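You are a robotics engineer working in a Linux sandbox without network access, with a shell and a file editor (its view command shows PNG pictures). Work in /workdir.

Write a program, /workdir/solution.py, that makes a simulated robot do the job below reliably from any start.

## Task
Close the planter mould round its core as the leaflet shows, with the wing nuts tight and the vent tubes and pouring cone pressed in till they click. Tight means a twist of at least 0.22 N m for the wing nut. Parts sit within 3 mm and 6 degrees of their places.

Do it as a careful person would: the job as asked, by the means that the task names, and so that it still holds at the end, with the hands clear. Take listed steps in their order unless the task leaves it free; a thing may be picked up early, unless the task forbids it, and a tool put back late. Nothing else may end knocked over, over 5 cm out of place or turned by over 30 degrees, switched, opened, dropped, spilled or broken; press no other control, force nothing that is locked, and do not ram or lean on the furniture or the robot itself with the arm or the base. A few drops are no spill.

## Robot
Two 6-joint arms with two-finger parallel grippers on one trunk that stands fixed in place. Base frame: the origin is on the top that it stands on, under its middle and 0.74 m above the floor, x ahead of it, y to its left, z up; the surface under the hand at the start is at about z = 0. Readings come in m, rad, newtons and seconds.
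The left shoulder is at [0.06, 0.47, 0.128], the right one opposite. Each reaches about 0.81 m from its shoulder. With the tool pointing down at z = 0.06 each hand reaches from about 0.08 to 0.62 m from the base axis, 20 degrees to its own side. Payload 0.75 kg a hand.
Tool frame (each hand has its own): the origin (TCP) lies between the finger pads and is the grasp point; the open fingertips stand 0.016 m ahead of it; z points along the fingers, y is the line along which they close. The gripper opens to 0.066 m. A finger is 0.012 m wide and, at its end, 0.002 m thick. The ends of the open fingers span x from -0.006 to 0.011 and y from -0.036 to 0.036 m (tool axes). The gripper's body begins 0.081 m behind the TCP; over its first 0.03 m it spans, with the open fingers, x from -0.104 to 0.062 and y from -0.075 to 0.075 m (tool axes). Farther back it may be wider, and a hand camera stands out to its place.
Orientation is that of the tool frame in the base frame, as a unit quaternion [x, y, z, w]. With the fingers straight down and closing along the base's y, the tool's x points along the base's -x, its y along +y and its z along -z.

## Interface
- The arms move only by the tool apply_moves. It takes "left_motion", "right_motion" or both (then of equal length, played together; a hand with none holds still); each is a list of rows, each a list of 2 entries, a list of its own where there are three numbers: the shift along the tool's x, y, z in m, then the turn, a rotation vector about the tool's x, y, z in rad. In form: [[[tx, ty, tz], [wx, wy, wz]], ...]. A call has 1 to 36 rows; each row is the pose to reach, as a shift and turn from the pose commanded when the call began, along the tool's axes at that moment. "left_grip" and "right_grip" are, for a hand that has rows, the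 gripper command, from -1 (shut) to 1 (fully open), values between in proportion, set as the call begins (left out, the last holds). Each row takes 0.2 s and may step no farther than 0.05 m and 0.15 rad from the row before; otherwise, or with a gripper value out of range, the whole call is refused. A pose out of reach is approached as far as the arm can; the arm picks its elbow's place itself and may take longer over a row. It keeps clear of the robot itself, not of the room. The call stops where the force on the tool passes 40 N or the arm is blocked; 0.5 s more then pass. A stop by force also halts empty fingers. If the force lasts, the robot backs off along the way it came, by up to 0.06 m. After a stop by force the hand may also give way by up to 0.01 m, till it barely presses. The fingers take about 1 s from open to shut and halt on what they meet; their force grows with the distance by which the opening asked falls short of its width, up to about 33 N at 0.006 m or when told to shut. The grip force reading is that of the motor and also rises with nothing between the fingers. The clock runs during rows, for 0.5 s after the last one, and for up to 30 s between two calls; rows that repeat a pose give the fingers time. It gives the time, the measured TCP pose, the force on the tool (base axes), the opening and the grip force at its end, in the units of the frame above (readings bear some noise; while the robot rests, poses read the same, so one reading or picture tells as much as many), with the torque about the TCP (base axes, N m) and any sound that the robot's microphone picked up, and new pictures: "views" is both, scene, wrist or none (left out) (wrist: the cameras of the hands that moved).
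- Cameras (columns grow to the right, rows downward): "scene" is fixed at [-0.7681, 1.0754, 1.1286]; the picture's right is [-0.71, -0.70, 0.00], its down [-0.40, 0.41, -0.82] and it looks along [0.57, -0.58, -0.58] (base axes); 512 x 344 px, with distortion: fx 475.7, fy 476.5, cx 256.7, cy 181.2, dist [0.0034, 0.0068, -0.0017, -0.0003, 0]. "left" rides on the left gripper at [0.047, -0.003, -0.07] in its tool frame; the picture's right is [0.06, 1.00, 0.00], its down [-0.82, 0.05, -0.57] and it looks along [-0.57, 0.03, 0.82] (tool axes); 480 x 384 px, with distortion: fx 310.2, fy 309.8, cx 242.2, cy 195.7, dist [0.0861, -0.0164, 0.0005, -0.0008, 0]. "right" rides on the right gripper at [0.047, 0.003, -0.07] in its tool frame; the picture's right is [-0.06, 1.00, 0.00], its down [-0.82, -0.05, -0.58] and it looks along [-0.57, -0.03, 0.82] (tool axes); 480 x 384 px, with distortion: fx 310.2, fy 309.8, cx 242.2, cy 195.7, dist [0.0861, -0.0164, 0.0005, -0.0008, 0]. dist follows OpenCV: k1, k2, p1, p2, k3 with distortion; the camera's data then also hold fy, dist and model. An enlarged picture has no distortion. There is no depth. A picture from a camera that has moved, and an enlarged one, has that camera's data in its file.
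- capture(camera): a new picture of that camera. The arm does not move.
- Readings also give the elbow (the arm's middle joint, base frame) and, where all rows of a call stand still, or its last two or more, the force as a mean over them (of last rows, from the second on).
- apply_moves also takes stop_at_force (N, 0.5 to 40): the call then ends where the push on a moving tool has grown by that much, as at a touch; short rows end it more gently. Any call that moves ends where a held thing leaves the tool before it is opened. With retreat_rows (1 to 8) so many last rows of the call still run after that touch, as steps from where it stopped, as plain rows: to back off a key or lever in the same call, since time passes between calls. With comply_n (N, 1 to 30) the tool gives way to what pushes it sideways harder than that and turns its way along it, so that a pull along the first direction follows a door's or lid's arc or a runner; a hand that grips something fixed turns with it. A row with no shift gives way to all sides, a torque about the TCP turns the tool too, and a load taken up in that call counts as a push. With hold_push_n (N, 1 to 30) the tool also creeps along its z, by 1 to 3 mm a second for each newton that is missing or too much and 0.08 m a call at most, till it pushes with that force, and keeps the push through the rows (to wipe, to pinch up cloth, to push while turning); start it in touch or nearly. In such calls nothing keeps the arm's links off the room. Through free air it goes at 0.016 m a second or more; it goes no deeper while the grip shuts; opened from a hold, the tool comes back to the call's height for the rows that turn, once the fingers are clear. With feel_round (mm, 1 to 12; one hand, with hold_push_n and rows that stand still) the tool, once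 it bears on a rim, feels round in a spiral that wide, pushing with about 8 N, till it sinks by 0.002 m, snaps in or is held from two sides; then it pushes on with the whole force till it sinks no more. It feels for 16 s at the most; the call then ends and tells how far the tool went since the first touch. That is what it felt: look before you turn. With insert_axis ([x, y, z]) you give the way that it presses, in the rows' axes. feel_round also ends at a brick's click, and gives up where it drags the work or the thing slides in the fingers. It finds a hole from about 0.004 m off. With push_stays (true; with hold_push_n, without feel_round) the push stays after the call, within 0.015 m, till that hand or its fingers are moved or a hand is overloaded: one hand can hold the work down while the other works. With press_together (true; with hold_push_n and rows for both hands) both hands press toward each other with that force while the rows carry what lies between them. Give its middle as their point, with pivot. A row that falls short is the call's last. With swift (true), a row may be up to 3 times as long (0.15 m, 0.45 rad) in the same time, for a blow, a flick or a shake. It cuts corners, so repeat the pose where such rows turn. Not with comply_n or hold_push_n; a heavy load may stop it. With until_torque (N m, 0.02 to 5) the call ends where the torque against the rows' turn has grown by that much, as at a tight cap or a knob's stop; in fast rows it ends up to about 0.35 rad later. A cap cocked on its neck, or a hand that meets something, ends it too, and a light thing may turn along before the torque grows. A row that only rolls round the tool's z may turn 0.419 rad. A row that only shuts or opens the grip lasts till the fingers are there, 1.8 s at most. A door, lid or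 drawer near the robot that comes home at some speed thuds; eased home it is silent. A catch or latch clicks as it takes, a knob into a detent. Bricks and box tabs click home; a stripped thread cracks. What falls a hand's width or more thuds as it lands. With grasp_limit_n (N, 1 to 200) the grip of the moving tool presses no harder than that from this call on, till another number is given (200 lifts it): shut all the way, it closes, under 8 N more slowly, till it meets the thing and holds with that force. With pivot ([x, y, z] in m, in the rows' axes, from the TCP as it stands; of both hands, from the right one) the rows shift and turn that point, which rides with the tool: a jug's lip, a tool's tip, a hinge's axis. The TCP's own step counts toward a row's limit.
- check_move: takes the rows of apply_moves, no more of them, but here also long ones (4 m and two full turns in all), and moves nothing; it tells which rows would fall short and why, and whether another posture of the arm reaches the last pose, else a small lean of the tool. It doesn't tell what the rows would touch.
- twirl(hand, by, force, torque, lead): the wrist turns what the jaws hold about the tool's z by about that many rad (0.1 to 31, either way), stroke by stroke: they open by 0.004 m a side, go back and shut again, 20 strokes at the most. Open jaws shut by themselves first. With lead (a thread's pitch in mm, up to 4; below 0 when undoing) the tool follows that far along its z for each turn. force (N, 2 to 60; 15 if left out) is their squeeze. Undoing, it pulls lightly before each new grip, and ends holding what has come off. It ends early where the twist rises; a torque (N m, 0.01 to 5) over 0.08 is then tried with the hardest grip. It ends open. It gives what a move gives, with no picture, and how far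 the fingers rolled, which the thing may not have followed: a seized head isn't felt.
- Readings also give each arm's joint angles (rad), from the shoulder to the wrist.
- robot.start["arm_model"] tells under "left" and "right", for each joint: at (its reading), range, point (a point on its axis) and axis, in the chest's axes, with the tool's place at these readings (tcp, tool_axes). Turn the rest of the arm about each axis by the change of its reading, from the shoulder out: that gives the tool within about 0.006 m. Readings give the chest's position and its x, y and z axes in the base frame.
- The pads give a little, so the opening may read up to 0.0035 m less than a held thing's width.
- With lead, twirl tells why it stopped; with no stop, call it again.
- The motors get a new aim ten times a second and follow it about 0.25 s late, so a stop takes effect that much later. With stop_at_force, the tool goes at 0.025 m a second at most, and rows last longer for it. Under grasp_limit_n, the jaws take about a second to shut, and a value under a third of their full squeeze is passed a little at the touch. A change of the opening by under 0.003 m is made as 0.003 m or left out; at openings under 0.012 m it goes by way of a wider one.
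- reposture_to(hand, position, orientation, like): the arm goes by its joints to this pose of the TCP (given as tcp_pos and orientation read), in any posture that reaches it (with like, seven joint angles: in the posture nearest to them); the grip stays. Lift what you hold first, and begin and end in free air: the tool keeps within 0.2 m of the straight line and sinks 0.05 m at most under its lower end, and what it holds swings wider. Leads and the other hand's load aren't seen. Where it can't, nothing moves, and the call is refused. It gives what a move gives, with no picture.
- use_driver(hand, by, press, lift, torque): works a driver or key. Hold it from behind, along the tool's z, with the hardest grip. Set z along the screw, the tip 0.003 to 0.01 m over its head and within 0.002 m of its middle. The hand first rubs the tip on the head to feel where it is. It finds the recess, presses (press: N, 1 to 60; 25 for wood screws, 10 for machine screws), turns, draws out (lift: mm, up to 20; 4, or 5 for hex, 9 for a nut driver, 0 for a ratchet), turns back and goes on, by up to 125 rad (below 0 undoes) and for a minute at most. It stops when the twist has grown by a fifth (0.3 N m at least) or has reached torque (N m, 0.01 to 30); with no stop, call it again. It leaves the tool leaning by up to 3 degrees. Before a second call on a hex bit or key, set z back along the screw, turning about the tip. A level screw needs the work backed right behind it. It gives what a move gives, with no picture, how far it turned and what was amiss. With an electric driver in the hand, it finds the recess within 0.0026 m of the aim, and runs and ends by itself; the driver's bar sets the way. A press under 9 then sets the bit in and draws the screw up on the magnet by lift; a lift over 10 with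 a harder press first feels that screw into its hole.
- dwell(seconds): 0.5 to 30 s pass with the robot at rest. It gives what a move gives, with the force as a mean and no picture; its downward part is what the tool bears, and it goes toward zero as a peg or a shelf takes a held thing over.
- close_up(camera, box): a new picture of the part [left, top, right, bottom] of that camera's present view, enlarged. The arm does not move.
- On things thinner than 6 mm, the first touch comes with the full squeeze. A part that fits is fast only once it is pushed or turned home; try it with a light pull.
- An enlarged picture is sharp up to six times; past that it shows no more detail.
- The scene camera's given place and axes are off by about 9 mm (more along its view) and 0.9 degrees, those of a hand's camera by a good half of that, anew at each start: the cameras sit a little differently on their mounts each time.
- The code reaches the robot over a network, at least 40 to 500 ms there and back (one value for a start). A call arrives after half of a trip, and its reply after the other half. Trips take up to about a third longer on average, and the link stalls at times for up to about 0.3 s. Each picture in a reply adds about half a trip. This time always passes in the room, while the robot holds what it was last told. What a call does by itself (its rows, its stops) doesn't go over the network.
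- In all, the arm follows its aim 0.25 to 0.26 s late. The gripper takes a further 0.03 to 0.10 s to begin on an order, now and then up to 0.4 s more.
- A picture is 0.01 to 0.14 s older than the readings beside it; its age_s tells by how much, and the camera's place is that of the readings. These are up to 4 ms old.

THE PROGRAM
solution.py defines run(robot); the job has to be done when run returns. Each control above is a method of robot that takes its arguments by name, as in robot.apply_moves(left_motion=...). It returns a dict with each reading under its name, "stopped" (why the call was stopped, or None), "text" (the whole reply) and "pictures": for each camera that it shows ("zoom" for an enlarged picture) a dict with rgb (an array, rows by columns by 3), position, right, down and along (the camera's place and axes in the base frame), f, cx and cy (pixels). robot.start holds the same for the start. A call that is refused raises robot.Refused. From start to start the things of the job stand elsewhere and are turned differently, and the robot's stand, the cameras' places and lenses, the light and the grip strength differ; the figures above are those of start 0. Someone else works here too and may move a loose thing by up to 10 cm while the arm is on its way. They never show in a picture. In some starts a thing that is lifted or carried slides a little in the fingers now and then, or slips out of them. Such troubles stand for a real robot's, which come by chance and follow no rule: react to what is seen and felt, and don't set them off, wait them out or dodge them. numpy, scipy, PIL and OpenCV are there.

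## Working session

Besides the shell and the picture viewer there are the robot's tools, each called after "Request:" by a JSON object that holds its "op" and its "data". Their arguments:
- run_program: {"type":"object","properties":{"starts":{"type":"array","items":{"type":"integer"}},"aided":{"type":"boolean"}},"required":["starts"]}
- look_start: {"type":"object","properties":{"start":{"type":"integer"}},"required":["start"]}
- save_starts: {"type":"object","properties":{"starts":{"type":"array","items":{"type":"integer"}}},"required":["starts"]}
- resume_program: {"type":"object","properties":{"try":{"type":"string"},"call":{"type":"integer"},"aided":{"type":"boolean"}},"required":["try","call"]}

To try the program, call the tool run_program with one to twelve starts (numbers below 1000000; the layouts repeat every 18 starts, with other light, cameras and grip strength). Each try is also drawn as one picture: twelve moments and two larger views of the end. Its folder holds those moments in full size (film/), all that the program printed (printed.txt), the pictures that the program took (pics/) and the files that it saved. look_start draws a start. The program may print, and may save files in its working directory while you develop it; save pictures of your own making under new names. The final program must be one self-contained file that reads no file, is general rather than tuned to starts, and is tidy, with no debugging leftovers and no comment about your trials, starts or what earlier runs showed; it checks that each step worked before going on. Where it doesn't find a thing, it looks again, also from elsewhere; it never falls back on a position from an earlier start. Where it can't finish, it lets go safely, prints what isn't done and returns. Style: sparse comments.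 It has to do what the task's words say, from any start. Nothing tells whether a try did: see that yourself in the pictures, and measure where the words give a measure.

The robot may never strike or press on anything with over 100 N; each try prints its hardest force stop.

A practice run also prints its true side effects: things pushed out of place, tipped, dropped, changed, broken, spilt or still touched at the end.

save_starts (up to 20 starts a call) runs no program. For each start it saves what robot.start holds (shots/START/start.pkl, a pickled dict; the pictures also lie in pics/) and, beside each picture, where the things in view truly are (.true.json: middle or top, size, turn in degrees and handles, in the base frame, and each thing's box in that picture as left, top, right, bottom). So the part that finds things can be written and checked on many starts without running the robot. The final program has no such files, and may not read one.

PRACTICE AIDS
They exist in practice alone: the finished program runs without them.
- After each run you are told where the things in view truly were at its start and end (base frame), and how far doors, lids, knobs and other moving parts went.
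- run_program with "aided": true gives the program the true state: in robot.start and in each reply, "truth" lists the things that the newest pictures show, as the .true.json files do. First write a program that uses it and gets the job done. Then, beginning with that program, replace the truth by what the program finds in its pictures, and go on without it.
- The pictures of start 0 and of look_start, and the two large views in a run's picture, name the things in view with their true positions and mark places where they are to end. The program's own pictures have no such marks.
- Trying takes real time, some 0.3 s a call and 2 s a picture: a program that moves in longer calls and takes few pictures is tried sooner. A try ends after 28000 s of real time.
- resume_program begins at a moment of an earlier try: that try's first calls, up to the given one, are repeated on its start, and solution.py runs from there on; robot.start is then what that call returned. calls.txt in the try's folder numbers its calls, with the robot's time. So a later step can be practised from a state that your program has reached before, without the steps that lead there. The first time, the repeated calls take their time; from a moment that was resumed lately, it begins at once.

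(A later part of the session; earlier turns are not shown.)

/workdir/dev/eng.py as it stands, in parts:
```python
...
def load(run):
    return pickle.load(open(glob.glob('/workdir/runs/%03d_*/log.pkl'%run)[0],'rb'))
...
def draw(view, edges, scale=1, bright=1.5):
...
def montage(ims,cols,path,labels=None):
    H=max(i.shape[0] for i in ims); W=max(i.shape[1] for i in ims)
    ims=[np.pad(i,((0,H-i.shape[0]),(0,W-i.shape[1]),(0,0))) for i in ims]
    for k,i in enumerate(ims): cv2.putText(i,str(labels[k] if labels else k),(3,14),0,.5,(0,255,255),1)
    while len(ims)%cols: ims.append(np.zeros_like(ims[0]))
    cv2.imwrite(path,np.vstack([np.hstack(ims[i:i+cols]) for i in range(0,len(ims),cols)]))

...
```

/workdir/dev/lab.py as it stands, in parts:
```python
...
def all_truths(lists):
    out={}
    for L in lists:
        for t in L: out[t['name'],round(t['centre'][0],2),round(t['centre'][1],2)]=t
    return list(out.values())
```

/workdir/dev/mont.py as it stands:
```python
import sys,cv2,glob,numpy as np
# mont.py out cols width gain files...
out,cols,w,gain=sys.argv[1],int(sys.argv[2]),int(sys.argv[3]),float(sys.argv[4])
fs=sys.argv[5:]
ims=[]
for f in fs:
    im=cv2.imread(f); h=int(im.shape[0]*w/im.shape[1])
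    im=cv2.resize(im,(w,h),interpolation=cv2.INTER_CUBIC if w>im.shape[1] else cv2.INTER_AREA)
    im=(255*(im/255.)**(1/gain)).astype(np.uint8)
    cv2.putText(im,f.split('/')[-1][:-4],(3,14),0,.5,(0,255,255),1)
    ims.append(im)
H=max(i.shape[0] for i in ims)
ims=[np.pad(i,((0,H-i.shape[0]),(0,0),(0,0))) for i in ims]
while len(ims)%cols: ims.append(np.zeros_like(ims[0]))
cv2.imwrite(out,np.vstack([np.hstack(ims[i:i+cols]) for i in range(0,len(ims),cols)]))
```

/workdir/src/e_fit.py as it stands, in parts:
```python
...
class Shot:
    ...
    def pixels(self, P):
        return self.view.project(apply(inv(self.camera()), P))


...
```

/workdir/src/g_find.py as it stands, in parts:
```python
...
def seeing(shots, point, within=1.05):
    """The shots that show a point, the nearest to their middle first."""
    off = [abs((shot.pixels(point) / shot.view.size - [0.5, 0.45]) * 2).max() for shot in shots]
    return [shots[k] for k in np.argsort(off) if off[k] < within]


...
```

```bash
cd /workdir; cat dev/eng.py dev/lab.py dev/ex.py dev/t_find.py dev/last.sh
```

```text
import glob, pickle, os, sys
for _f in sorted(glob.glob('/workdir/src/[a-y]_*.py')):
    exec(compile(open(_f).read(), _f, 'exec'), globals())
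np.set_printoptions(precision=4, suppress=True, linewidth=200)

def load(run):
    return pickle.load(open(glob.glob('/workdir/runs/%03d_*/log.pkl'%run)[0],'rb'))
def campose(pic):
    R=np.c_[pic['right'],pic['down'],pic['along']]
    u,_,vt=np.linalg.svd(R)
    return frame(pic['position'],u@vt)
def zooms(log):
    """list of dict(tag, cam, pic, state)"""
    out=[]; st={}; tag=None
    for n,k,o in log:
        if n=='note': tag=k['tag']; continue
        st={**st,**{a:b for a,b in o.items() if a!='pictures'}}
        if n=='close_up': out.append(dict(tag=tag,cam=k['camera'],pic=o['pictures']['zoom'],state=st,box=k['box']))
    return out
def gain_of(rgb):
    a=rgb.reshape(-1,3).astype(float); m=a.max(1); s=(m-a.min(1))/(m+1)
    g=a[(s<0.25)&(m>50)]
    g=np.median(g,0)
    return 0.4/g
def draw(view, edges, scale=1, bright=1.5):
    im=(np.clip(view.rgb*bright,0,1)**0.85*255).astype(np.uint8)[:,:,::-1].copy()
    im=cv2.resize(im,None,fx=scale,fy=scale,interpolation=cv2.INTER_CUBIC)
    for e in edges:
        sure=getattr(e,'sure',np.ones(len(e.uv)))
        for p,s in zip(getattr(e,'now',e.uv),sure):
            q=np.round(((p+0.5)*scale-0.5)*16).astype(int)
            cv2.circle(im,(int(q[0]),int(q[1])),12 if scale<2 else 16,(0,255,0) if s>0.5 else (255,0,255),-1,cv2.LINE_AA,4)
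    return im
def montage(ims,cols,path,labels=None):
    H=max(i.shape[0] for i in ims); W=max(i.shape[1] for i in ims)
    ims=[np.pad(i,((0,H-i.shape[0]),(0,W-i.shape[1]),(0,0))) for i in ims]
    for k,i in enumerate(ims): cv2.putText(i,str(labels[k] if labels else k),(3,14),0,.5,(0,255,255),1)
    while len(ims)%cols: ims.append(np.zeros_like(ims[0]))
    cv2.imwrite(path,np.vstack([np.hstack(ims[i:i+cols]) for i in range(0,len(ims),cols)]))

def shapefit(build, par, free, views, Ts, sched=(12,8,5,3,2,1.5,1.2), prior=None, count=500, verbose=True, others=None, fix=None):
    """bundle: per-view pose + shared shape parameters"""
    par=dict(par); Ts=[T.copy() for T in Ts]; p0=dict(par); T0=[T.copy() for T in Ts]
    nf=len(free); N=nf+6*len(views)
    for sigma in sched:
        m=build(**par)
        dV=[]
        for k in free:
            q=dict(par); q[k]+=0.01; dV.append((build(**q).V-m.V)/0.01)
        es=[Edges(v,m,T,Stage([(m,T)]+(others(i) if others else [])),max(4,2.5*sigma),count) for i,(v,T) in enumerate(zip(views,Ts))]
        dp=np.zeros(nf)
        for it in range(4):
            H=np.zeros((N,N)); g=np.zeros(N)
            for i,(e,T) in enumerate(zip(es,Ts)):
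                if not len(e.P): continue
                a,b=m.E[e.edge,0],m.E[e.edge,1]
                D=np.array([d[a]+e.t[:,None]*(d[b]-d[a]) for d in dV]).reshape(nf,len(a),3)
                Pm=e.P+np.tensordot(dp,D,1)
                P=apply(T,Pm); d,sure=e.match(P,sigma); e.sure=sure; e.now=e.view.project(P); e.res=d
                n=np.c_[e.normal,-(e.normal*P[:,:2]).sum(1)/P[:,2]]*(e.view.f/P[:,2:]); n=n@T[:3,:3]
                J=np.c_[(D*n).sum(2).T,n,np.cross(Pm,n)]
                w=sure*e.weight/(1+sigma**2)
                idx=np.r_[np.arange(nf),nf+6*i+np.arange(6)]
                H[np.ix_(idx,idx)]+=J.T@(J*w[:,None]); g[idx]+=J.T@(d*w)
            for i in range(len(views)):
                s=np.array(prior if prior is not None else [.01]*3+[.05]*3); idx=nf+6*i+np.arange(6)
                H[idx,idx]+=1/s**2; g[idx]-=untwist(inv(T0[i])@Ts[i])/s**2
            for j,k in enumerate(free):
                H[j,j]+=1/1.0**2; g[j]-=(par[k]+dp[j]-p0[k])/1.0**2
            x=np.linalg.solve(H,g)
            dp+=x[:nf]
            for i in range(len(views)): Ts[i]=Ts[i]@twist(x[nf+6*i:nf+6*i+6])
        for j,k in enumerate(free): par[k]+=dp[j]
    C=np.sqrt(np.diag(inv(H)))
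    if verbose:
        print({k:'%.2f+-%.2f'%(par[k],C[j]) for j,k in enumerate(free)})
        print('quality',np.round([e.quality() for e in es],2),'rms',np.round([np.sqrt((e.res**2@e.sure)/e.sure.sum()) for e in es],2))
    return par,Ts,es
"""dev harness: checkpoints, logging, truth seeds"""
from eng import *
import copyreg, time, traceback, os
KINDS={k.name:k for k in list(globals().values()) if isinstance(k,Kind)}
def _kind(n): return KINDS[n]
copyreg.pickle(Kind,lambda k:(_kind,(k.name,)))
def _view(u8,d):
    v=View.__new__(View); v.__dict__.update(d); v.rgb=u8.astype(np.float32); return v
copyreg.pickle(View,lambda v:(_view,(v.rgb.astype(np.float16),{k:x for k,x in v.__dict__.items() if k!='rgb'})))
def say(*a):
    with open('o.txt','a') as f: print(*a,file=f)
def U(T): return np.round(untwist(T)*np.repeat([1e3,1/DEG],3),2)
import eng; eng.U=U
class Rob:
    def __init__(s,robot,n=0,start=None):
        s.r=robot; s.n=n; s.Refused=robot.Refused; s.start=start or robot.start; s.log=[]; s.truth={}; s.truths=[]; s.time=0; s.wall=0
    def __getattr__(s,name):
        if name.startswith('__'): raise AttributeError(name)
        def f(**k):
            t=time.time(); out=getattr(s.r,name)(**k); s.n+=1; s.wall+=time.time()-t
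            s.time=out.get('time_s',s.time)
            if 'truth' in out:
                s.truth=out['truth']
                if name=='close_up': s.truths.append(s.truth)
            s.log.append((s.n,name,k,dict({a:b for a,b in out.items() if a!='pictures' and (a!='truth' or name=='close_up')},cams={c:{a:b for a,b in p.items() if a!='rgb'} for c,p in out.get('pictures',{}).items()})))
            known=('time_s','left_','right_','chest ')
            extra=[l for l in out['text'].split('\n') if l and not l.startswith(known) and 'of its own' not in l and 'joints allow' not in l and not l.startswith('truth')]
            if extra or out['stopped']: say('   [%d %s]'%(s.n,name),out['stopped'] or '',' | '.join(extra)[:400])
            return out
        return f
    def __reduce__(s): return (dict,(dict(n=s.n,start=s.start),))
def checkpoint(job,name):
    os.makedirs('/workdir/ck',exist_ok=True)
    pickle.dump(job,open('/workdir/ck/%s.pkl'%name,'wb'))
    say('== checkpoint',name,os.path.basename(os.getcwd()),'call',job.robot.n,'t=%.0f'%job.robot.time)
def restore(robot,name):
    job=pickle.load(open('/workdir/ck/%s.pkl'%name,'rb'))
    job.robot=Rob(robot,**job.robot)
    for a in job.arms: a.robot=job.robot
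    return job
def snap(job,tag,shots,*fits):
    n=len(glob.glob('d_*.png'))
    ims=[draw(s.view,[e for f in fits for e in f.edges if e.view is s.view]) for s in shots]
    cv2.imwrite('d_%03d_%s.png'%(n,tag.replace(' ','')),np.hstack(ims))
def note(self,what,*a):
    if what=='refit':
        thing,fit,shots=a
        say('  refit',thing.kind.name,'q=%.2f'%fit.quality,'n=%d'%fit.seen,U(inv(frame(thing.centre()))@fit.pose@inv(thing.pose)@frame(thing.centre())))
        snap(self,thing.kind.name,shots,fit)
    elif what=='cal':
        shot,fit,cal=a; say('  cal',shot.arm.side,'q=%.2f'%fit.quality,U(inv(self.plate.pose)@fit.pose)); snap(self,'cal',[shot],fit)
    elif what=='first': say('  first',a[0].name,'%.2f %.2f'%(a[1].vote,a[1].quality),U(a[1].pose))
    elif what=='calibrated':
        cal=a[0]; say('  misfit',np.round(cal.misfit,1),U(self.plate.pose))
        for arm in self.arms: say('  ',np.round(arm.offset/DEG,2),U(inv(arm.nominal)@arm.mount))
    elif what=='go':
        if a[2]<0.012: say('  go',a[0],np.round(a[1],2),'gap %.0f'%(a[2]*1e3),a[3])
    else: say(' ',what,*a)
Hands.note=note
def truth_pose(t):
    x,y,z=t['centre']; yaw=t['yaw']*DEG; n=t['name']
    if n=='mould plate': return PLATE,flat(x,y,yaw)
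    if n=='mould core': return CORE,flat(x,y,0)
    if n=='mould quarter': return QUARTER,flat(x,y,yaw)@shift(-.061)
    if n=='flange clip': return CLIP,flat(x,y,yaw,.005)
    if n=='mould lid': return LID,flat(x,y,yaw)
    if n=='wing nut': return NUT,flat(x,y,yaw,.009)@turn(x=np.pi/2)@shift(z=-.0115)
    if n=='vent tube': return TUBE,flat(x,y,yaw+np.pi/2,.0065)@turn(x=np.pi/2)@shift(z=-.0245)
    if n=='pouring cone': return CONE,flat(x,y,0)
def watchdog(cpu=900,wall=3000):
    import threading
    t0=time.time(); c0=time.process_time()
    def watch():
        while True:
            threading.Event().wait(5)
            if time.process_time()-c0>cpu or time.time()-t0>wall: say('WATCHDOG'); os._exit(1)
    threading.Thread(target=watch,daemon=True).start()
def guarded(f):
    def run(robot):
        box=[]; t=time.time(); watchdog(); pickle.dump(robot.start,open('start.pkl','wb'))
        try: f(robot,box)
        except Exception: say(traceback.format_exc())
        if box:
            r=box[0].robot; pickle.dump(r.log,open('log.pkl','wb'))
            say('calls',r.n,'sim %.0f'%r.time,'wall %.0f'%(time.time()-t),'in calls %.0f'%r.wall,'cpu %.0f'%time.process_time())
    return run

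def truths(job,name):
    return [(t['centre'],t['yaw'],t['tilt']) for t in job.robot.truth if name in t['name']]

import json
class Replay:
    """gives back a run's replies in order, whatever is asked"""
    class Refused(Exception): pass
    def __init__(s,folder):
        s.folder=folder; s.log=pickle.load(open(folder+'/log.pkl','rb')); s.start=pickle.load(open(folder+'/start.pkl','rb')); s.k=0
        s.files=sorted((f for f in glob.glob(folder+'/pics/*.png') if '/000_' not in f),key=lambda f:int(os.path.basename(f).split('_')[0]))
    def __getattr__(s,name):
        def f(**k):
            n,nm,args,out=s.log[s.k]; s.k+=1; assert nm==name,(n,nm,name)
            out=dict(out,pictures={})
            for cam in out['cams']: out['pictures'][cam]=dict(out['cams'][cam],rgb=cv2.imread(s.files.pop(0))[:,:,::-1].copy())
            return out
        return f
def all_truths(lists):
    out={}
    for L in lists:
        for t in L: out[t['name'],round(t['centre'][0],2),round(t['centre'][1],2)]=t
    return list(out.values())
from lab import *
def assembly(job):
    m=PLATE.mesh
    for t in job.things:
        if t.seat is not None: m=m+t.kind.mesh.moved(inv(job.things[0].pose)@t.pose)
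    return m
def sight(job,arm,seat,pts=None,margin=.03,up=0):
    plate=job.things[0]; thing=arm.held; thing.pose=arm.tool@arm.hold
    P=np.r_[thing.points(),apply(plate.pose@seat,thing.kind.points)] if pts is None else apply(thing.pose,pts)
    s=job.shoot(arm,P,margin); O=frame(thing.kind.centre*[1,1,0])
    f=job.in_hand(arm,s,3*MM if pts is None else 1*MM); arm.hold=inv(s.tool())@f.pose; thing.pose=f.pose
    g=Fit(assembly(job),plate.pose,[s],frame(plate.centre()),(1.5,1.5,1,.3,.3,.3),2*MM,[(thing.kind.mesh,f.pose)],300)
    say('  plate',U(inv(plate.pose)@g.pose),round(g.quality,2),round(g.seen),'part vs seat',U(inv(g.pose@seat@O)@f.pose@O))
    snap(job,'sight',[s],f,g)
    return g.pose
def measure(job,arm,thing):
    plate=job.things[0]; s=job.shoot(arm,thing.points(),.03); seat=thing.seat; thing.seat=None
    g=Fit(assembly(job),plate.pose,[s],frame(plate.centre()),(1.5,1.5,1,.3,.3,.3),2*MM,[(thing.kind.mesh,thing.pose)],300)
    f=Fit(thing.kind.mesh,g.pose@seat,[s],frame(thing.centre()),(2,2,2,1,1,2),2*MM,[(assembly(job),g.pose)])
    thing.seat=seat; thing.pose=plate.pose@inv(g.pose)@f.pose
    O=frame(thing.kind.centre); say('  placed',U(inv(g.pose@seat@O)@f.pose@O),round(f.quality,2),round(g.quality,2)); snap(job,'placed',[s],f,g)
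def fetch(job,things,goals,rise,rests=None):
    goals=np.array(goals)
    for attempt in range(2):
        t0=time.time(); plans=[]
        for thing in things:
            pl=Planner(job.arms,thing.kind,job.map([thing])); takes=pl.takes(thing.pose); d=pl.direct(takes,thing.pose,goals,rise)
            plans.append((d[0] if d else 99,thing,pl,takes,d))
        say('  direct',[round(p[0],1) for p in plans],'%.1fs'%(time.time()-t0))
        c,thing,pl,takes,d=min(plans,key=lambda p:p[0])
        if c<4 or attempt: break
        r=pl.relay(takes,goals,rise,rests or [frame(-thing.kind.centre*[1,1,0])]); say('  relay',r and (r[0],r[1].side,U(r[3])),'%.1fs'%(time.time()-t0))
        if not r or r[0]+3>c: break
        job.pick(thing,r[1],r[2]); job.set_down(r[1],r[2],r[3])
    _,arm,grip,goal=d
    say(thing.kind.name,arm.side,'grip',np.round(grip.pose[:3,3]*1e3),np.round(grip.pose[:3,2],2),grip.cost,'goal',U(inv(job.things[0].pose)@goal))
    job.pick(thing,arm,grip)
    return thing,arm,grip,goal
def push(arm,n,feel=None,rows=2,**k):
    z0=arm.tool
    if feel: k['feel_round']=feel
    r=arm.call('apply_moves',**{arm.side+'_motion':[[[0,0,0],[0,0,0]]]*rows},hold_push_n=n,insert_axis=(arm.tool[:3,:3].T@-EZ).tolist(),**k)
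    say('  push',n,feel,np.round((arm.tool[:3,3]-z0[:3,3])*1e3,1),arm.force,'t=%.1f'%r['time_s']); arm.forget()
def put(job,things,seats,rise,entry,point,out=0,pts=None,feel=False):
    plate=job.things[0]
    thing,arm,grip,goal=fetch(job,things,[plate.pose@s for s in seats],rise)
    seat=inv(plate.pose)@goal
    top=seat@shift(x=out,z=entry)
    job.travel(arm,shift(z=.012)@plate.pose@top@inv(arm.hold))
    M=sight(job,arm,top)
    for k in range(3):
        T=M@top@inv(arm.hold); P=apply(arm.hold,point)
        job.straight(arm,shift(z=.004)@T,step=.01)
        ok=arm.settle(shift(z=.004)@T,P,.7*MM,2*MM,.6*DEG,4); say('  settle',ok,np.round(arm.error(T,P)*1e3,1))
        M=sight(job,arm,top,pts); T=M@top@inv(arm.hold)
        if feel: push(arm,10,3); e=arm.error(shift(z=-.01)@T,P)
        else: arm.follow(line(arm,T,shift(z=-.010)@T),step=.004,touching=True); e=arm.error(shift(z=-.01)@T,P); say('  in',np.round(e*1e3,1),arm.force)
        if e[2]>-.005: break
        M=sight(job,arm,top,pts)
    else: raise Trouble('jam')
    T=M@seat@inv(arm.hold)
    if entry>.03 and arm.error(T)[2]<-.03:
        job.straight(arm,T@arm.hold@shift(x=out/2,z=.02)@inv(arm.hold),touching=True); say('  low',np.round(arm.error(T,P)*1e3,1),arm.force)
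    arm.follow(line(arm,shift(z=min(.012,-arm.error(T)[2]))@T,shift(z=-.003)@T),step=.006,touching=True); say('  down',np.round(arm.error(T,P)*1e3,1),arm.force)
    sight(job,arm,seat)
    arm.send([arm.command]*2,opening=grip.opening); arm.held=None; thing.pose=plate.pose@seat; thing.seat=seat
    job.straight(arm,shift(z=.05)@arm.tool)
    measure(job,arm,thing); thing.pose=plate.pose@seat
    say(truths(job,thing.kind.name))
    return seat
def loose(job,kind): return sorted([t for t in job.things if t.kind is kind and t.seat is None],key=lambda t:norm(t.centre()-job.things[0].centre()))

def renew(job):
    for a in job.arms: a.sag=np.zeros(6); a.forget()
def mm(v): return np.round(np.array(v)*1e3,1)
def line_up(job,arm,top,point,level=.7*MM,pts=None,tries=3,tilt=.6*DEG):
    for k in range(tries):
        M=sight(job,arm,top,pts); T=M@top@inv(arm.hold); P=apply(arm.hold,point); e=arm.error(T,P)
        if k and norm(e[:2])<1.3*level and abs(e[2])<.003: break
        if norm(e[:3])>.004: job.straight(arm,T,step=.01); say('  near',mm(arm.error(T,P)))
        n=job.robot.n; ok=arm.settle(T,P,level,2*MM,tilt,5); say('  settle',ok,job.robot.n-n,mm(arm.error(T,P)))
    return M
def down(job,arm,M,a,b,point,step=.005,**k):
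    A,B=M@a@inv(arm.hold),M@b@inv(arm.hold)
    arm.follow(line(arm,A,B),step=step,touching=True,**k); e=arm.error(B,apply(arm.hold,point)); say('  down',mm(e),arm.force); return e
def let_go(job,arm,thing,grip,seat,up=.05):
    arm.send([arm.command]*2,opening=grip.opening); arm.held=None; thing.pose=job.things[0].pose@seat; thing.seat=seat
    job.straight(arm,shift(z=up)@arm.tool if arm.tool[2,2]<-.9 else arm.tool@shift(z=-up))
    measure(job,arm,thing); thing.pose=job.things[0].pose@seat
    say(truths(job,thing.kind.name))
def quarter(job,seats,between):
    plate=job.things[0]; P=(.065,0,0)
    thing,arm,grip,goal=fetch(job,loose(job,QUARTER),[plate.pose@s for s in seats],.12)
    seat=inv(plate.pose)@goal
    job.travel(arm,plate.pose@seat@shift(x=.002,z=.104)@inv(arm.hold))
    for k in range(3):
        M=line_up(job,arm,seat@shift(x=.002,z=.095),P,1*MM,tries=2)
        if down(job,arm,M,seat@shift(x=.002,z=.095),seat@shift(x=.002,z=.075),P)[2]>-.006: break
    down(job,arm,M,seat@shift(x=.002,z=.075),seat@shift(x=.001,z=.02),P,.015)
    for k in range(3):
        M=line_up(job,arm,seat@shift(x=.0005,z=.017),P,1*MM,tries=2)
        if down(job,arm,M,seat@shift(z=.017),seat@shift(z=-.003),P)[2]>-.005: break
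    let_go(job,arm,thing,grip,seat)

def slide(job,arm,thing,grip,seat,entry,point,level,deep=.012,hover=True):
    plate=job.things[0]; up=lambda z:seat@shift(z=z)
    if hover: job.travel(arm,plate.pose@up(entry+.014)@inv(arm.hold))
    for k in range(3):
        M=line_up(job,arm,up(entry+.004),point,level,tries=2)
        if down(job,arm,M,up(entry+.004),up(entry-deep),point)[2]>-.005: break
    down(job,arm,M,up(entry-deep),up(-.003),point,.012)
    let_go(job,arm,thing,grip,seat)
def nut_look(job,arm,thing,guess,err=2*MM):
    plate=job.things[0]; s=job.shoot(arm,apply(plate.pose@guess,NUT.points),.035); seat=thing.seat; thing.seat=None
    g=Fit(assembly(job),plate.pose,[s],frame(plate.centre()),(1.5,1.5,1,.3,.3,.3),2*MM,[(NUT.mesh,plate.pose@guess)],300)
    f=Fit(NUT.mesh,g.pose@guess,[s],g.pose@guess,(1,1,3,4,4,10),err,[(assembly(job),g.pose)])
    thing.seat=seat; rel=inv(g.pose)@f.pose
    say('  nut',U(rel),round(f.quality,2),round(g.quality,2),truths(job,'nut')[:1]); snap(job,'nut',[s],f,g)
    return g.pose,rel
def roll(arm,by,step,wait=0,opening=None,**k):
    n=int(abs(by)/step)+1; side=arm.side
    rows=[[[0,0,0],[0,0,0]]]*wait+[[[0,0,0],[0,0,by*(i+1)/n]] for i in range(n)]
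    if opening is not None: k[side+'_grip']=2*opening/OPEN-1
    r=arm.call('apply_moves',**{side+'_motion':rows},**k)
    if r['stopped']: arm.forget()
    else: arm.command=arm.command+[0,0,0,0,0,by]
    return r
def look_at(job,arm,thing,guess,spread=(1,1,3,6,6,1),err=2*MM):
    plate=job.things[0]; K=thing.kind; s=job.shoot(arm,apply(plate.pose@guess,K.points),.035); seat=thing.seat; thing.seat=None
    g=Fit(assembly(job),plate.pose,[s],frame(plate.centre()),(1.5,1.5,1,.3,.3,.3),2*MM,[(K.mesh,plate.pose@guess)],300)
    f=Fit(K.mesh,g.pose@guess,[s],g.pose@guess,spread,err,[(assembly(job),g.pose)])
    thing.seat=seat; rel=inv(g.pose)@f.pose
    say('  look',U(inv(guess)@rel),round(f.quality,2),round(g.quality,2),[t for t in truths(job,K.name) if t[0][2]>.1]); snap(job,'look',[s],f,g)
    return g.pose,rel
from lab import *
import lab
os.chdir('/workdir/tmp'); os.system('rm -f d_*.png o.txt')
lab.snap=lambda *a:None
def top(job,shots):
    G=np.mgrid[.72:-.08:-.001,.66:-.66:-.001].transpose(1,2,0); P=np.dstack([G,np.full(G.shape[:2],.01)]); best=np.full(G.shape[:2],9.); im=np.zeros(G.shape[:2]+(3,),np.float32)
    for sh in shots:
        uv=sh.pixels(P).astype(np.float32); free=cv2.remap(np.float32(1-silhouette(sh,[])),uv,None,cv2.INTER_NEAREST)
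        d=np.where(free>0,norm(P[...,:2]-sh.camera()[:2,3],axis=2),9); m=d<best; best[m]=d[m]; im[m]=cv2.remap(sh.view.rgb,uv,None,cv2.INTER_LINEAR)[m]
    im=(np.clip(im*1.4,0,1)*255).astype(np.uint8)[:,:,::-1].copy()
    for t in job.things:
        for p in t.points()[t.points()[:,2]<.02][::2]: cv2.circle(im,(int((.66-p[1])*1e3),int((.72-p[0])*1e3)),1,(0,255,0),-1)
    return im
def report(job,T,kind,fits):
    out=[]
    for f in fits:
        c=apply(f.pose,kind.centre); cand=[truth_pose(t) for t in T if truth_pose(t) and truth_pose(t)[0] is kind]
        d=min([(norm(apply(p,kind.centre)-c),kind.differ(p,f.pose)) for k,p in cand]+[(9,9)])
        out.append('v%.2f q%.2f %s'%(f.vote,f.quality,'e%.0f/%.0f'%(d[0]*1e3,d[1]*1e3) if d[0]<.03 else '(%.2f,%.2f)'%tuple(c[:2])))
    print('  ',kind.name,'|'.join(out))
if __name__=='__main__':
  for d in sys.argv[1:]:
    job,(shots,close,cal,leaf),tr=pickle.load(open('/workdir/runs/%s/data.pkl'%d,'rb')); T=all_truths(tr); print(d)
    S=Search(shots); job.fixtures=[(LEAFLET.mesh,leaf)]
    for kind in (LID,QUARTER,CORE,None,VENT_BLOCK,CLIP_BLOCK,CLIP,TUBE,CONE,NUT):
        t=time.time()
        if kind is None:
            for e in (8*MM,4*MM): job.calibrate_on_all(cal,shots+close,e)
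            print(np.round(cal.misfit,1),'%.1fs'%(time.time()-t)); print([ (t.kind.name[:3],np.round(min([(apply(t.pose,t.kind.centre)[:2]-x['centre'][:2]) for x in T],key=norm)*1e3).tolist()) for t in job.things]); continue
        fits=S.find(kind,kind.count,job.meshes()+STAND+job.fixtures,kind.rests,6); report(job,T,kind,fits); print('     %.1fs'%(time.time()-t))
        job.things+=[Thing(kind,f.pose) for f in fits[:kind.count] if f.quality>.5]
    cv2.imwrite('m.png',top(job,shots))
#!/bin/bash
# last.sh [cols] [width]
d=$(ls -d /workdir/runs/*|tail -1); cat $d/o.txt
ls $d/d_*.png >/dev/null 2>&1 && python3 /workdir/dev/mont.py /workdir/tmp/m.png ${1:-4} ${2:-400} 1 $d/d_*.png
```

```bash
cd /workdir; for d in runs/039_*; do echo "== $d"; grep -v "cal \|first" $d/o.txt | cut -c1-220 | tail -6; done 2>&1 | head -120
```

```text
== runs/039_start1
   [7 capture]  taken
   [15 capture]  taken
  misfit [1.3 0.9 1.  1.1 0.9 1.  1.7 1.6 1.5 2.  2.2 1.  1.9 1.6 1.3 1.8 1.8] [244.98  21.79   0.     0.     0.    11.99]
   [ 0.81  0.03  0.19 -0.57  0.35 -1.06] [  4.9    2.59 -10.87   0.28  -0.14  -0.22]
   [-0.59 -0.34  0.15  2.37 -1.71 -3.28] [ 3.26  0.2  -5.63  0.39  0.31 -0.  ]
calls 69 sim 140 wall 96 in calls 76 cpu 12
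== runs/039_start10
   [7 capture]  taken
   [15 capture]  taken
  misfit [1.8 1.7 1.5 1.  0.9 0.9 3.5 1.8 2.6 2.  4.8 5.2 1.5 3.5 1.4 2.7 1.5 2.1 2.6] [300.44  93.25   0.     0.     0.    87.76]
   [-0.11  0.23 -0.17  2.03  2.08  2.15] [-1.06  3.29  0.36  0.07  0.28 -0.17]
   [ 0.74  0.01  0.25 -0.92 -1.29  2.66] [-1.64  1.46 -5.06  0.12  0.23  0.36]
calls 68 sim 133 wall 93 in calls 70 cpu 12
== runs/039_start13
   [7 capture]  taken
   [15 capture]  taken
  misfit [0.9 0.9 0.9 0.8 0.7 0.6 1.2 2.3 1.8 1.2 3.1 1.7 2.2 1.2 1.9 1.3 1.1 2.  0.8] [382.46  22.49   0.     0.     0.    77.69]
   [-0.76  0.53 -0.67  0.59  0.17 -1.68] [-1.87 -0.23 14.9  -0.04  0.58  0.15]
   [ 1.03  0.82 -0.67 -3.87  1.42  1.9 ] [ 0.4   0.51  0.06  0.24 -0.43 -0.04]
calls 68 sim 136 wall 94 in calls 69 cpu 13
== runs/039_start15
   [7 capture]  taken
   [15 capture]  taken
  misfit [1.6 1.4 1.1 0.8 0.8 0.9 1.3 1.4 1.5 2.  1.2 2.1 2.2 1.  1.  1.6 1.3 1.8 0.9] [279.4    5.16   0.     0.     0.    -0.85]
   [ 0.19 -0.06 -0.13 -0.88 -0.03  0.33] [ 3.    3.62  2.68  0.1  -0.31 -0.3 ]
   [-0.5  -0.07 -0.15  0.78  0.61 -0.16] [ 0.21  4.11 -8.37  0.66 -0.01 -0.02]
calls 67 sim 127 wall 88 in calls 69 cpu 12
== runs/039_start16
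   [7 capture]  taken
   [15 capture]  taken
  misfit [1.7 1.3 0.7 1.  0.9 0.8 1.9 1.2 1.2 1.2 1.1 1.4 1.9 1.6 0.8 2.7 0.9 0.9] [224.63  86.03   0.     0.     0.    -9.76]
   [ 1.03 -0.27  0.27 -2.88  1.26 -1.31] [-1.35  8.77 -1.51  0.02  0.23 -0.16]
   [ 0.52  0.15 -0.2  -2.32  2.31  0.92] [ 5.75  2.34 -5.87 -0.11  0.42  0.47]
calls 68 sim 138 wall 95 in calls 72 cpu 12
== runs/039_start17
   [7 capture]  taken
   [15 capture]  taken
  misfit [1.2 0.4 0.8 1.1 0.8 0.9 0.8 1.2 1.2 0.7 1.2 1.1 1.4 1.8 1.1 1.2 1.9 2. ] [245.45  50.43   0.     0.     0.     3.63]
   [-0.53 -0.21  0.47  1.3  -0.07  1.36] [-4.81 -0.49 -0.54  0.37 -0.14  0.09]
   [-1.97 -0.29  0.19  4.1   2.59  0.31] [ 1.03  0.78 -2.91  0.31 -0.24  0.24]
calls 69 sim 134 wall 92 in calls 70 cpu 12
== runs/039_start2
   [7 capture]  taken
   [15 capture]  taken
  misfit [1.9 1.5 1.1 1.3 0.7 0.5 3.3 1.1 2.8 4.6 3.  2.6 2.5 2.8 2.4 2.  2.5 1.7 1.6] [291.98   5.35   0.     0.     0.    -0.45]
   [ 0.83  0.17 -0.68 -2.11 -0.1  -1.87] [ 0.19  0.85 -3.62  0.19  0.17 -0.1 ]
   [-0.96  0.08 -0.46  0.32  1.02 -0.81] [ 1.8   1.15  0.93  0.08 -0.22 -0.4 ]
calls 68 sim 126 wall 92 in calls 68 cpu 12
== runs/039_start4
   [7 capture]  taken
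   [15 capture]  taken
  misfit [1.  1.2 0.8 0.8 0.6 0.5 1.7 0.9 1.  1.2 1.9 1.3 1.1 2.4 1.  3.4 1.8 1.3] [212.86   0.59   0.     0.     0.    24.97]
   [ 1.33 -0.01  0.06 -3.51  0.46  1.26] [-4.24  2.59  1.53 -0.11  0.35  0.22]
   [-0.42 -0.13  0.47  0.9  -0.19  2.73] [ 0.67 -2.46 10.97 -0.18 -0.29  0.3 ]
calls 68 sim 166 wall 104 in calls 82 cpu 12
== runs/039_start5
   [7 capture]  taken
   [15 capture]  taken
  misfit [1.4 1.9 2.1 0.8 1.  1.4 1.4 5.1 1.8 1.9 1.4 1.1 2.3 1.9 1.6 1.9 2.5 1.7 2.3] [246.02  95.25   0.     0.     0.    -3.97]
   [-1.28  0.45 -0.53  4.25  2.56 -1.9 ] [ 1.81  3.74  2.5   0.23 -0.51  0.2 ]
   [-0.46  0.11 -0.53  1.98  1.98  1.83] [-1.98 -0.01  4.06  0.23 -0.17  0.09]
calls 69 sim 137 wall 93 in calls 72 cpu 12
== runs/039_start6
   [7 capture]  taken
   [15 capture]  taken
  misfit [1.1 1.1 1.1 1.1 1.  0.9 1.8 1.7 3.4 1.9 1.6 2.4 2.7 2.3 1.5 1.5 2.6 2.4] [252.23  34.52   0.     0.     0.    -6.2 ]
   [-2.57  0.58 -0.55  5.17 -3.66 -3.84] [ 1.25  2.18  5.92  0.43 -0.22  0.01]
   [-0.78  0.18  0.12  0.91 -0.85  5.78] [-1.92  5.27 10.56  0.4  -0.11 -0.01]
calls 68 sim 158 wall 102 in calls 80 cpu 12
== runs/039_start8
   [7 capture]  taken
   [15 capture]  taken
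  misfit [0.9 1.  0.6 1.2 1.3 0.7 1.2 1.6 2.1 0.8 0.6 1.4 0.7 1.1 1.7 2.  1.1 2.1 1.6] [310.16   8.41   0.     0.     0.     0.19]
   [ 0.74 -0.31  0.29 -1.41  0.21 -3.11] [ 1.6  -4.34  7.46  0.01  0.17 -0.53]
   [-0.8   0.11 -0.27  1.22  1.46  0.95] [-2.61 -0.95  0.94  0.24 -0.54 -0.49]
calls 69 sim 144 wall 95 in calls 75 cpu 12
== runs/039_start9
   [7 capture]  taken
   [15 capture]  taken
  misfit [1.1 1.3 2.  1.  1.5 1.8 2.1 0.7 1.7 0.9 2.7 1.8 2.5 1.5 3.1 1.9 2.6 2.1] [237.1   91.18   0.     0.     0.     5.04]
   [ 1.51 -0.62  0.52 -3.56  0.67  0.7 ] [-0.85  6.62  6.91  0.58  0.16  0.27]
   [-1.76 -0.86  1.33  3.68  0.76 -6.34] [ 0.59 -0.57 -4.45  0.13 -0.65 -0.29]
calls 68 sim 154 wall 100 in calls 78 cpu 12
```

```bash
cd /workdir/dev; (timeout 550 python3 t_find.py 039_start4 039_start9 039_start13 > /workdir/tmp/f1.txt 2>&1 &) ; timeout 550 python3 t_find.py 039_start2 039_start5 039_start6 > /workdir/tmp/f2.txt 2>&1; sleep 5; grep -v "^   *[0-9.]*s$" /workdir/tmp/f1.txt /workdir/tmp/f2.txt -h | cut -c1-260
```

```text
039_start4
   lid v0.85 q0.64 e2/3
   quarter v0.53 q0.80 e3/4|v0.52 q0.76 e3/3|v0.76 q0.75 e3/3|v0.54 q0.74 e2/2|v0.38 q0.40 (0.44,0.26)
   core v0.58 q0.74 e1/1
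[1.2 1.4 0.8 0.8 0.8 0.6 1.6 0.9 2.  1.8 2.3 1.3 1.4 2.4 1.4 2.6 1.3 2.1 1.8 1.6 3.5 1.4 0.9 1.4 1.5 1.5 1.4 1.8 1.1 0.9 1.  0.9 1.2 0.8 1.6 2.  0.8 0.5 1.2] 2.5s
[('pla', [-2.0, -2.0]), ('lid', [-2.0, -2.0]), ('qua', [-3.0, -2.0]), ('qua', [-1.0, -3.0]), ('qua', [-1.0, -3.0]), ('qua', [-2.0, -1.0]), ('cor', [-1.0, -1.0])]
   vent block v0.85 q0.82 (0.42,-0.29)
   clip block v0.67 q0.74 (0.41,-0.26)|v0.59 q0.65 (0.41,0.41)|v0.50 q0.57 (0.41,-0.37)
   clip v0.72 q0.76 e2/27|v0.66 q0.76 e8/8|v0.71 q0.75 e5/5|v0.64 q0.67 e7/7|v0.66 q0.61 e25/36|v0.59 q0.48 (0.47,0.14)|v0.56 q0.47 (0.47,-0.40)|v0.79 q0.42 (0.09,0.22)|v0.54 q0.41 (0.46,0.19)|v0.58 q0.36 (0.45,0.28)
   vent tube v0.81 q0.80 e3/3|v0.84 q0.79 (0.45,-0.12)|v0.82 q0.77 (0.50,-0.20)|v0.79 q0.66 e5/51
   pouring cone v0.49 q0.50 (0.27,0.62)|v0.51 q0.48 (0.53,-0.37)|v0.53 q0.48 (0.61,0.64)|v0.54 q0.40 (0.48,0.66)
   wing nut v0.83 q0.83 e3/3|v0.92 q0.82 e1/2|v0.88 q0.80 (0.09,-0.28)|v0.69 q0.74 (0.00,0.02)|v0.74 q0.73 (-0.03,-0.04)|v0.73 q0.71 (0.30,0.64)|v0.76 q0.70 (0.49,0.66)|v0.79 q0.68 (0.61,0.66)|v0.71 q0.66 (0.53,0.66)|v0.85 q0.62 (0.46,0.66)
039_start9
   lid v0.79 q0.61 e10/10|v0.29 q0.26 (0.17,-0.03)|v0.30 q0.25 (0.25,-0.12)|v0.30 q0.24 (0.08,-0.13)|v0.33 q0.23 (0.17,-0.20)|v0.21 q0.15 (0.42,0.31)|v0.16 q0.10 (0.80,-0.36)
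   quarter v0.54 q0.80 e4/5|v0.59 q0.76 e4/5|v0.55 q0.72 e3/3|v0.70 q0.70 e2/2|v0.51 q0.42 (0.45,0.33)|v0.39 q0.15 (0.16,0.29)
   core v0.50 q0.73 e2/2
[1.1 1.6 2.2 1.5 2.  2.1 2.5 1.3 1.9 1.  2.1 1.3 2.1 1.2 2.7 4.8 1.6 2.4 1.8 1.  1.4 1.1 0.6 1.8 3.6 2.  2.2 4.6 6.3 1.6 2.8 0.8 0.8 0.5] 2.5s
[('pla', [-3.0, -3.0]), ('lid', [-2.0, -4.0]), ('qua', [-5.0, -3.0]), ('qua', [-4.0, -3.0]), ('qua', [-3.0, -3.0]), ('qua', [-3.0, -2.0]), ('cor', [-2.0, -2.0])]
   vent block v0.81 q0.82 (0.39,-0.20)
   clip block v0.58 q0.73 (0.33,0.47)|v0.67 q0.66 (0.39,-0.17)|v0.47 q0.54 (0.38,-0.28)
   clip v0.62 q0.76 e6/8|v0.68 q0.74 e10/12|v0.63 q0.71 e10/10|v0.68 q0.71 e9/10|v0.50 q0.57 e13/30|v0.77 q0.50 (0.51,-0.34)|v0.51 q0.48 (0.44,0.40)|v0.62 q0.47 (0.45,0.26)|v0.65 q0.42 (0.42,0.21)
   vent tube v0.76 q0.77 e12/56|v0.78 q0.64 (0.46,-0.27)|v0.62 q0.61 e4/51|v0.58 q0.54 (0.46,-0.22)|v0.50 q0.53 (0.39,-0.29)|v0.41 q0.50 e20/21|v0.40 q0.32 e21/60
   pouring cone v0.41 q0.61 (0.51,-0.32)|v0.49 q0.59 (0.49,-0.43)|v0.43 q0.57 (0.09,-0.29)|v0.41 q0.47 (0.47,0.66)|v0.40 q0.46 (0.03,0.01)|v0.44 q0.42 (-0.00,-0.03)|v0.44 q0.41 (0.60,0.66)
   wing nut v0.72 q0.82 e11/11|v0.86 q0.79 e6/7|v0.85 q0.79 (0.09,-0.28)|v0.71 q0.78 e7/7|v0.64 q0.73 (-0.01,-0.03)|v0.64 q0.68 (0.54,-0.10)|v0.66 q0.67 (-0.00,0.02)|v0.67 q0.64 (0.60,0.65)|v0.62 q0.64 (0.46,0.66)|v0.73 q0.61 (0.61,0.65)
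039_start13
   lid v0.83 q0.60 e3/4|v0.35 q0.30 (0.35,-0.22)|v0.30 q0.27 (0.18,-0.22)|v0.29 q0.26 (0.27,-0.13)|v0.20 q0.25 (0.35,0.20)|v0.28 q0.22 (0.40,0.22)|v0.32 q0.20 (0.27,-0.31)
   quarter v0.50 q0.79 e3/4|v0.74 q0.77 e3/3|v0.52 q0.77 e2/2|v0.63 q0.76 e3/4|v0.43 q0.50 (0.34,0.22)|v0.42 q0.48 (0.45,0.25)|v0.39 q0.43 (0.39,0.25)|v0.39 q0.26 (0.18,0.07)
   core v0.56 q0.80 e3/3
[ 1.1  1.1  0.9  1.2  1.   1.   1.1  1.8  1.6  1.4  2.5  1.3  2.6  1.7  2.6  1.6  1.   2.3  1.5  0.1  0.3  1.4  1.2  0.5  1.1  1.6  1.8  4.8  5.   2.3 12.1  4.5  8.3  1.   0.4  0.8  2.2] 2.5s
[('pla', [-2.0, -3.0]), ('lid', [-4.0, -3.0]), ('qua', [-1.0, -2.0]), ('qua', [-2.0, -1.0]), ('qua', [-0.0, -2.0]), ('qua', [-0.0, -3.0]), ('cor', [-0.0, -4.0])]
   vent block v0.81 q0.79 (0.42,-0.29)
   clip block v0.45 q0.68 (0.34,0.42)|v0.64 q0.62 (0.42,-0.31)|v0.34 q0.62 (0.42,-0.25)|v0.32 q0.45 (0.77,0.40)|v0.39 q0.28 (0.41,-0.17)|v0.48 q0.28 (0.42,-0.20)
   clip v0.60 q0.76 e2/2|v0.69 q0.74 e6/6|v0.63 q0.73 e3/4|v0.63 q0.67 e6/7|v0.50 q0.65 e18/20|v0.52 q0.64 e17/20|v0.59 q0.54 (0.17,0.14)|v0.52 q0.48 (0.42,0.19)|v0.55 q0.46 (0.45,0.22)
   vent tube v0.87 q0.79 (0.15,-0.23)|v0.81 q0.75 e5/39|v0.84 q0.75 (0.14,-0.30)|v0.77 q0.74 e5/54
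   pouring cone v0.55 q0.86 (0.26,-0.38)|v0.49 q0.57 (0.29,0.62)|v0.47 q0.56 (0.59,0.64)|v0.49 q0.56 (0.09,-0.33)|v0.49 q0.48 (0.51,-0.38)|v0.55 q0.48 (0.49,0.64)
   wing nut v0.77 q0.83 e4/4|v0.83 q0.82 (0.52,-0.28)|v0.95 q0.82 e3/4|v0.80 q0.81 e6/7|v0.68 q0.72 (0.55,0.65)|v0.74 q0.71 (0.33,0.66)|v0.81 q0.70 (0.44,0.66)|v0.77 q0.68 (0.64,0.65)|v0.73 q0.67 (0.47,0.66)|v0.74 q0.66 (0.51,0.66)
039_start2
   lid v0.85 q0.63 e2/2
   quarter v0.60 q0.83 e6/6|v0.66 q0.81 e2/2|v0.64 q0.76 e6/6|v0.55 q0.75 e5/5
   core v0.54 q0.74 e5/5
[3.  2.3 1.6 1.  0.5 0.4 1.6 3.5 1.9 2.2 4.3 4.9 2.3 3.3 4.4 2.4 2.8 2.9 1.1 2.5 1.2 7.4 2.7 2.  5.2 2.1 0.5 2.7 3.6 4.9 2.  1.2 2.2 0.6 1.2 1.6 1.  0.8 1.5 0.8 2.6 1.2] 3.3s
[('pla', [4.0, -1.0]), ('lid', [1.0, -0.0]), ('qua', [4.0, -2.0]), ('qua', [1.0, 1.0]), ('qua', [5.0, -2.0]), ('qua', [4.0, -1.0]), ('cor', [4.0, -1.0])]
   vent block v0.82 q0.81 (0.42,-0.29)
   clip block v0.56 q0.66 (0.31,0.42)|v0.65 q0.65 (0.42,-0.25)|v0.40 q0.28 (0.42,-0.39)|v0.48 q0.24 (0.42,-0.37)
   clip v0.53 q0.76 e7/22|v0.70 q0.76 e7/8|v0.57 q0.71 e3/4|v0.61 q0.71 e2/4|v0.60 q0.52 (0.50,-0.45)|v0.70 q0.51 (0.39,0.18)|v0.63 q0.51 (0.12,0.14)|v0.54 q0.46 (0.40,0.23)|v0.58 q0.42 (0.61,0.39)
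   vent tube v0.84 q0.81 e3/36|v0.75 q0.79 (0.21,-0.33)|v0.78 q0.78 (0.26,-0.46)|v0.74 q0.76 e2/52
   pouring cone v0.50 q0.67 (0.11,-0.27)|v0.54 q0.57 (0.57,0.64)|v0.53 q0.55 (0.30,0.62)|v0.60 q0.55 (0.61,0.64)|v0.62 q0.46 (0.51,0.64)|v0.54 q0.43 (0.47,0.65)
   wing nut v0.72 q0.82 e1/2|v0.90 q0.82 (0.07,-0.32)|v0.76 q0.81 e0/3|v0.72 q0.77 (-0.00,-0.03)|v0.81 q0.70 (0.61,0.66)|v0.77 q0.69 (0.50,0.66)|v0.89 q0.68 (0.46,0.66)|v0.72 q0.68 (0.28,0.64)|v0.72 q0.66 (0.53,0.65)|v0.70 q0.62 (0.56,0.66)
039_start5
   lid v0.82 q0.64 e6/6
   quarter v0.56 q0.77 e8/8|v0.65 q0.75 e7/7|v0.58 q0.75 e8/9|v0.48 q0.74 e6/7|v0.34 q0.30 (0.40,0.33)|v0.35 q0.26 (0.12,0.24)
   core v0.56 q0.76 e8/8
[1.8 2.2 2.3 1.2 1.  1.3 0.9 5.6 2.2 2.2 1.2 1.3 2.5 2.1 1.8 0.8 2.  1.4 2.  0.4 0.5 1.3 2.2 2.1 4.6 1.2 1.2 1.4 0.9 1.  1.2 0.9 0.7 1.1 1.6 1.1 2.3 1.1 1.5 1.9 0.9 0.9] 2.6s
[('pla', [-7.0, 3.0]), ('lid', [-6.0, 3.0]), ('qua', [-8.0, 3.0]), ('qua', [-7.0, 3.0]), ('qua', [-7.0, 3.0]), ('qua', [-6.0, 3.0]), ('cor', [-7.0, 3.0])]
   vent block v0.81 q0.79 (0.41,-0.23)
   clip block v0.56 q0.79 (0.41,-0.26)|v0.59 q0.73 (0.29,0.47)|v0.67 q0.54 (0.41,-0.19)|v0.50 q0.36 (0.41,-0.14)|v0.42 q0.22 (0.40,-0.11)
   clip v0.76 q0.76 e8/9|v0.74 q0.75 e9/9|v0.68 q0.74 e8/27|v0.68 q0.69 e9/12|v0.53 q0.69 e21/39|v0.53 q0.69 e25/47|v0.56 q0.68 e19/41|v0.59 q0.62 (0.38,0.27)|v0.80 q0.57 (0.07,0.19)
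   vent tube v0.85 q0.80 e8/8|v0.89 q0.76 (0.49,-0.20)|v0.84 q0.75 (0.35,-0.07)|v0.80 q0.65 e9/53
   pouring cone v0.53 q0.83 (0.29,-0.31)|v0.53 q0.60 (0.08,-0.35)|v0.44 q0.56 (0.19,-0.44)|v0.39 q0.54 (0.30,-0.19)|v0.41 q0.46 (0.03,0.02)|v0.42 q0.44 (-0.01,-0.03)|v0.37 q0.43 (0.03,-0.04)
   wing nut v0.87 q0.83 e6/7|v0.85 q0.81 (0.29,-0.19)|v0.72 q0.80 e5/6|v0.87 q0.79 e5/8|v0.67 q0.68 (-0.00,0.04)|v0.69 q0.67 (-0.01,-0.03)|v0.77 q0.66 (-0.00,0.02)|v0.64 q0.66 (0.65,0.20)|v0.71 q0.65 (-0.01,-0.00)|v0.62 q0.62 (0.05,0.13)
039_start6
   lid v0.85 q0.63 e7/8
   quarter v0.64 q0.80 e10/10|v0.58 q0.80 e10/10|v0.55 q0.79 e13/13|v0.47 q0.74 e15/15|v0.39 q0.37 (0.46,0.21)|v0.34 q0.26 (0.41,0.14)
   core v0.59 q0.75 e7/7
[1.2 1.2 1.1 1.4 1.3 1.2 3.  2.9 2.8 3.3 2.5 2.1 3.8 1.9 1.7 1.2 2.4 1.3 1.2 1.3 1.5 4.1 1.1 1.4 1.9 2.5 3.5 7.5 3.5 2.5 1.2 2.  0.7 1.9 1.7] 2.3s
[('pla', [8.0, 0.0]), ('lid', [5.0, 0.0]), ('qua', [9.0, -2.0]), ('qua', [10.0, 3.0]), ('qua', [11.0, -1.0]), ('qua', [14.0, 3.0]), ('cor', [7.0, -3.0])]
   vent block v0.83 q0.83 (0.42,-0.28)
   clip block v0.71 q0.63 (0.43,-0.25)|v0.50 q0.52 (0.42,-0.38)
   clip v0.61 q0.73 e17/19|v0.66 q0.72 e20/21|v0.63 q0.71 e18/20|v0.64 q0.65 e16/40|v0.53 q0.52 (0.69,-0.17)|v0.48 q0.51 (0.70,-0.16)|v0.52 q0.49 (0.47,0.17)|v0.51 q0.48 (0.25,0.40)
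   vent tube v0.73 q0.79 (0.27,-0.32)|v0.82 q0.79 e7/7|v0.82 q0.78 e5/52|v0.80 q0.78 (0.53,-0.06)
   pouring cone v0.47 q0.86 (0.50,-0.25)|v0.52 q0.59 (0.32,0.62)|v0.52 q0.49 (0.38,0.64)|v0.54 q0.47 (0.44,0.64)|v0.52 q0.46 (0.51,0.64)
   wing nut v0.81 q0.83 e3/4|v0.80 q0.83 e4/4|v0.84 q0.82 e4/4|v0.73 q0.74 (-0.01,-0.03)|v0.72 q0.74 (0.30,0.64)|v0.79 q0.74 (0.01,0.02)|v0.71 q0.74 (0.01,0.00)|v0.75 q0.72 (0.54,0.65)|v0.74 q0.70 (0.47,0.66)|v0.73 q0.69 (0.35,0.64)
```

```bash
cd /workdir/dev; cat > t_show.py <<'E'
from lab import *
os.chdir('/workdir/tmp')
ims=[]
for d,p in (('039_start4',(0.44,-0.33,0.02)),('039_start9',(0.41,-0.26,0.02))):
    job,(shots,close,cal,leaf),tr=pickle.load(open('/workdir/runs/%s/data.pkl'%d,'rb')); T=all_truths(tr)
    print(d,[(t['name'],np.round(t['centre'],3).tolist(),t['yaw'],t['tilt']) for t in T if 'tube' in t['name'] or 'cone' in t['name']])
    for s in seeing(shots,np.array(p))[:3]:
        u,v=s.pixels(np.array(p)).astype(int); im=np.pad(draw(s.view,[]),((200,200),(200,200),(0,0)))
        ims.append(cv2.resize(im[v+80:v+320,u+80:u+320],None,fx=2,fy=2,interpolation=cv2.INTER_CUBIC))
montage(ims,3,'m.png')
E
timeout 100 python3 t_show.py
```

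```text
039_start4 [('vent tube', [0.46, -0.215, 0.007], -95.0, 90), ('vent tube', [0.475, 0.063, 0.007], -33.0, 90)]
039_start9 [('vent tube', [0.376, -0.448, 0.007], 141.0, 90), ('vent tube', [0.462, -0.195, 0.007], 94.0, 90)]
```

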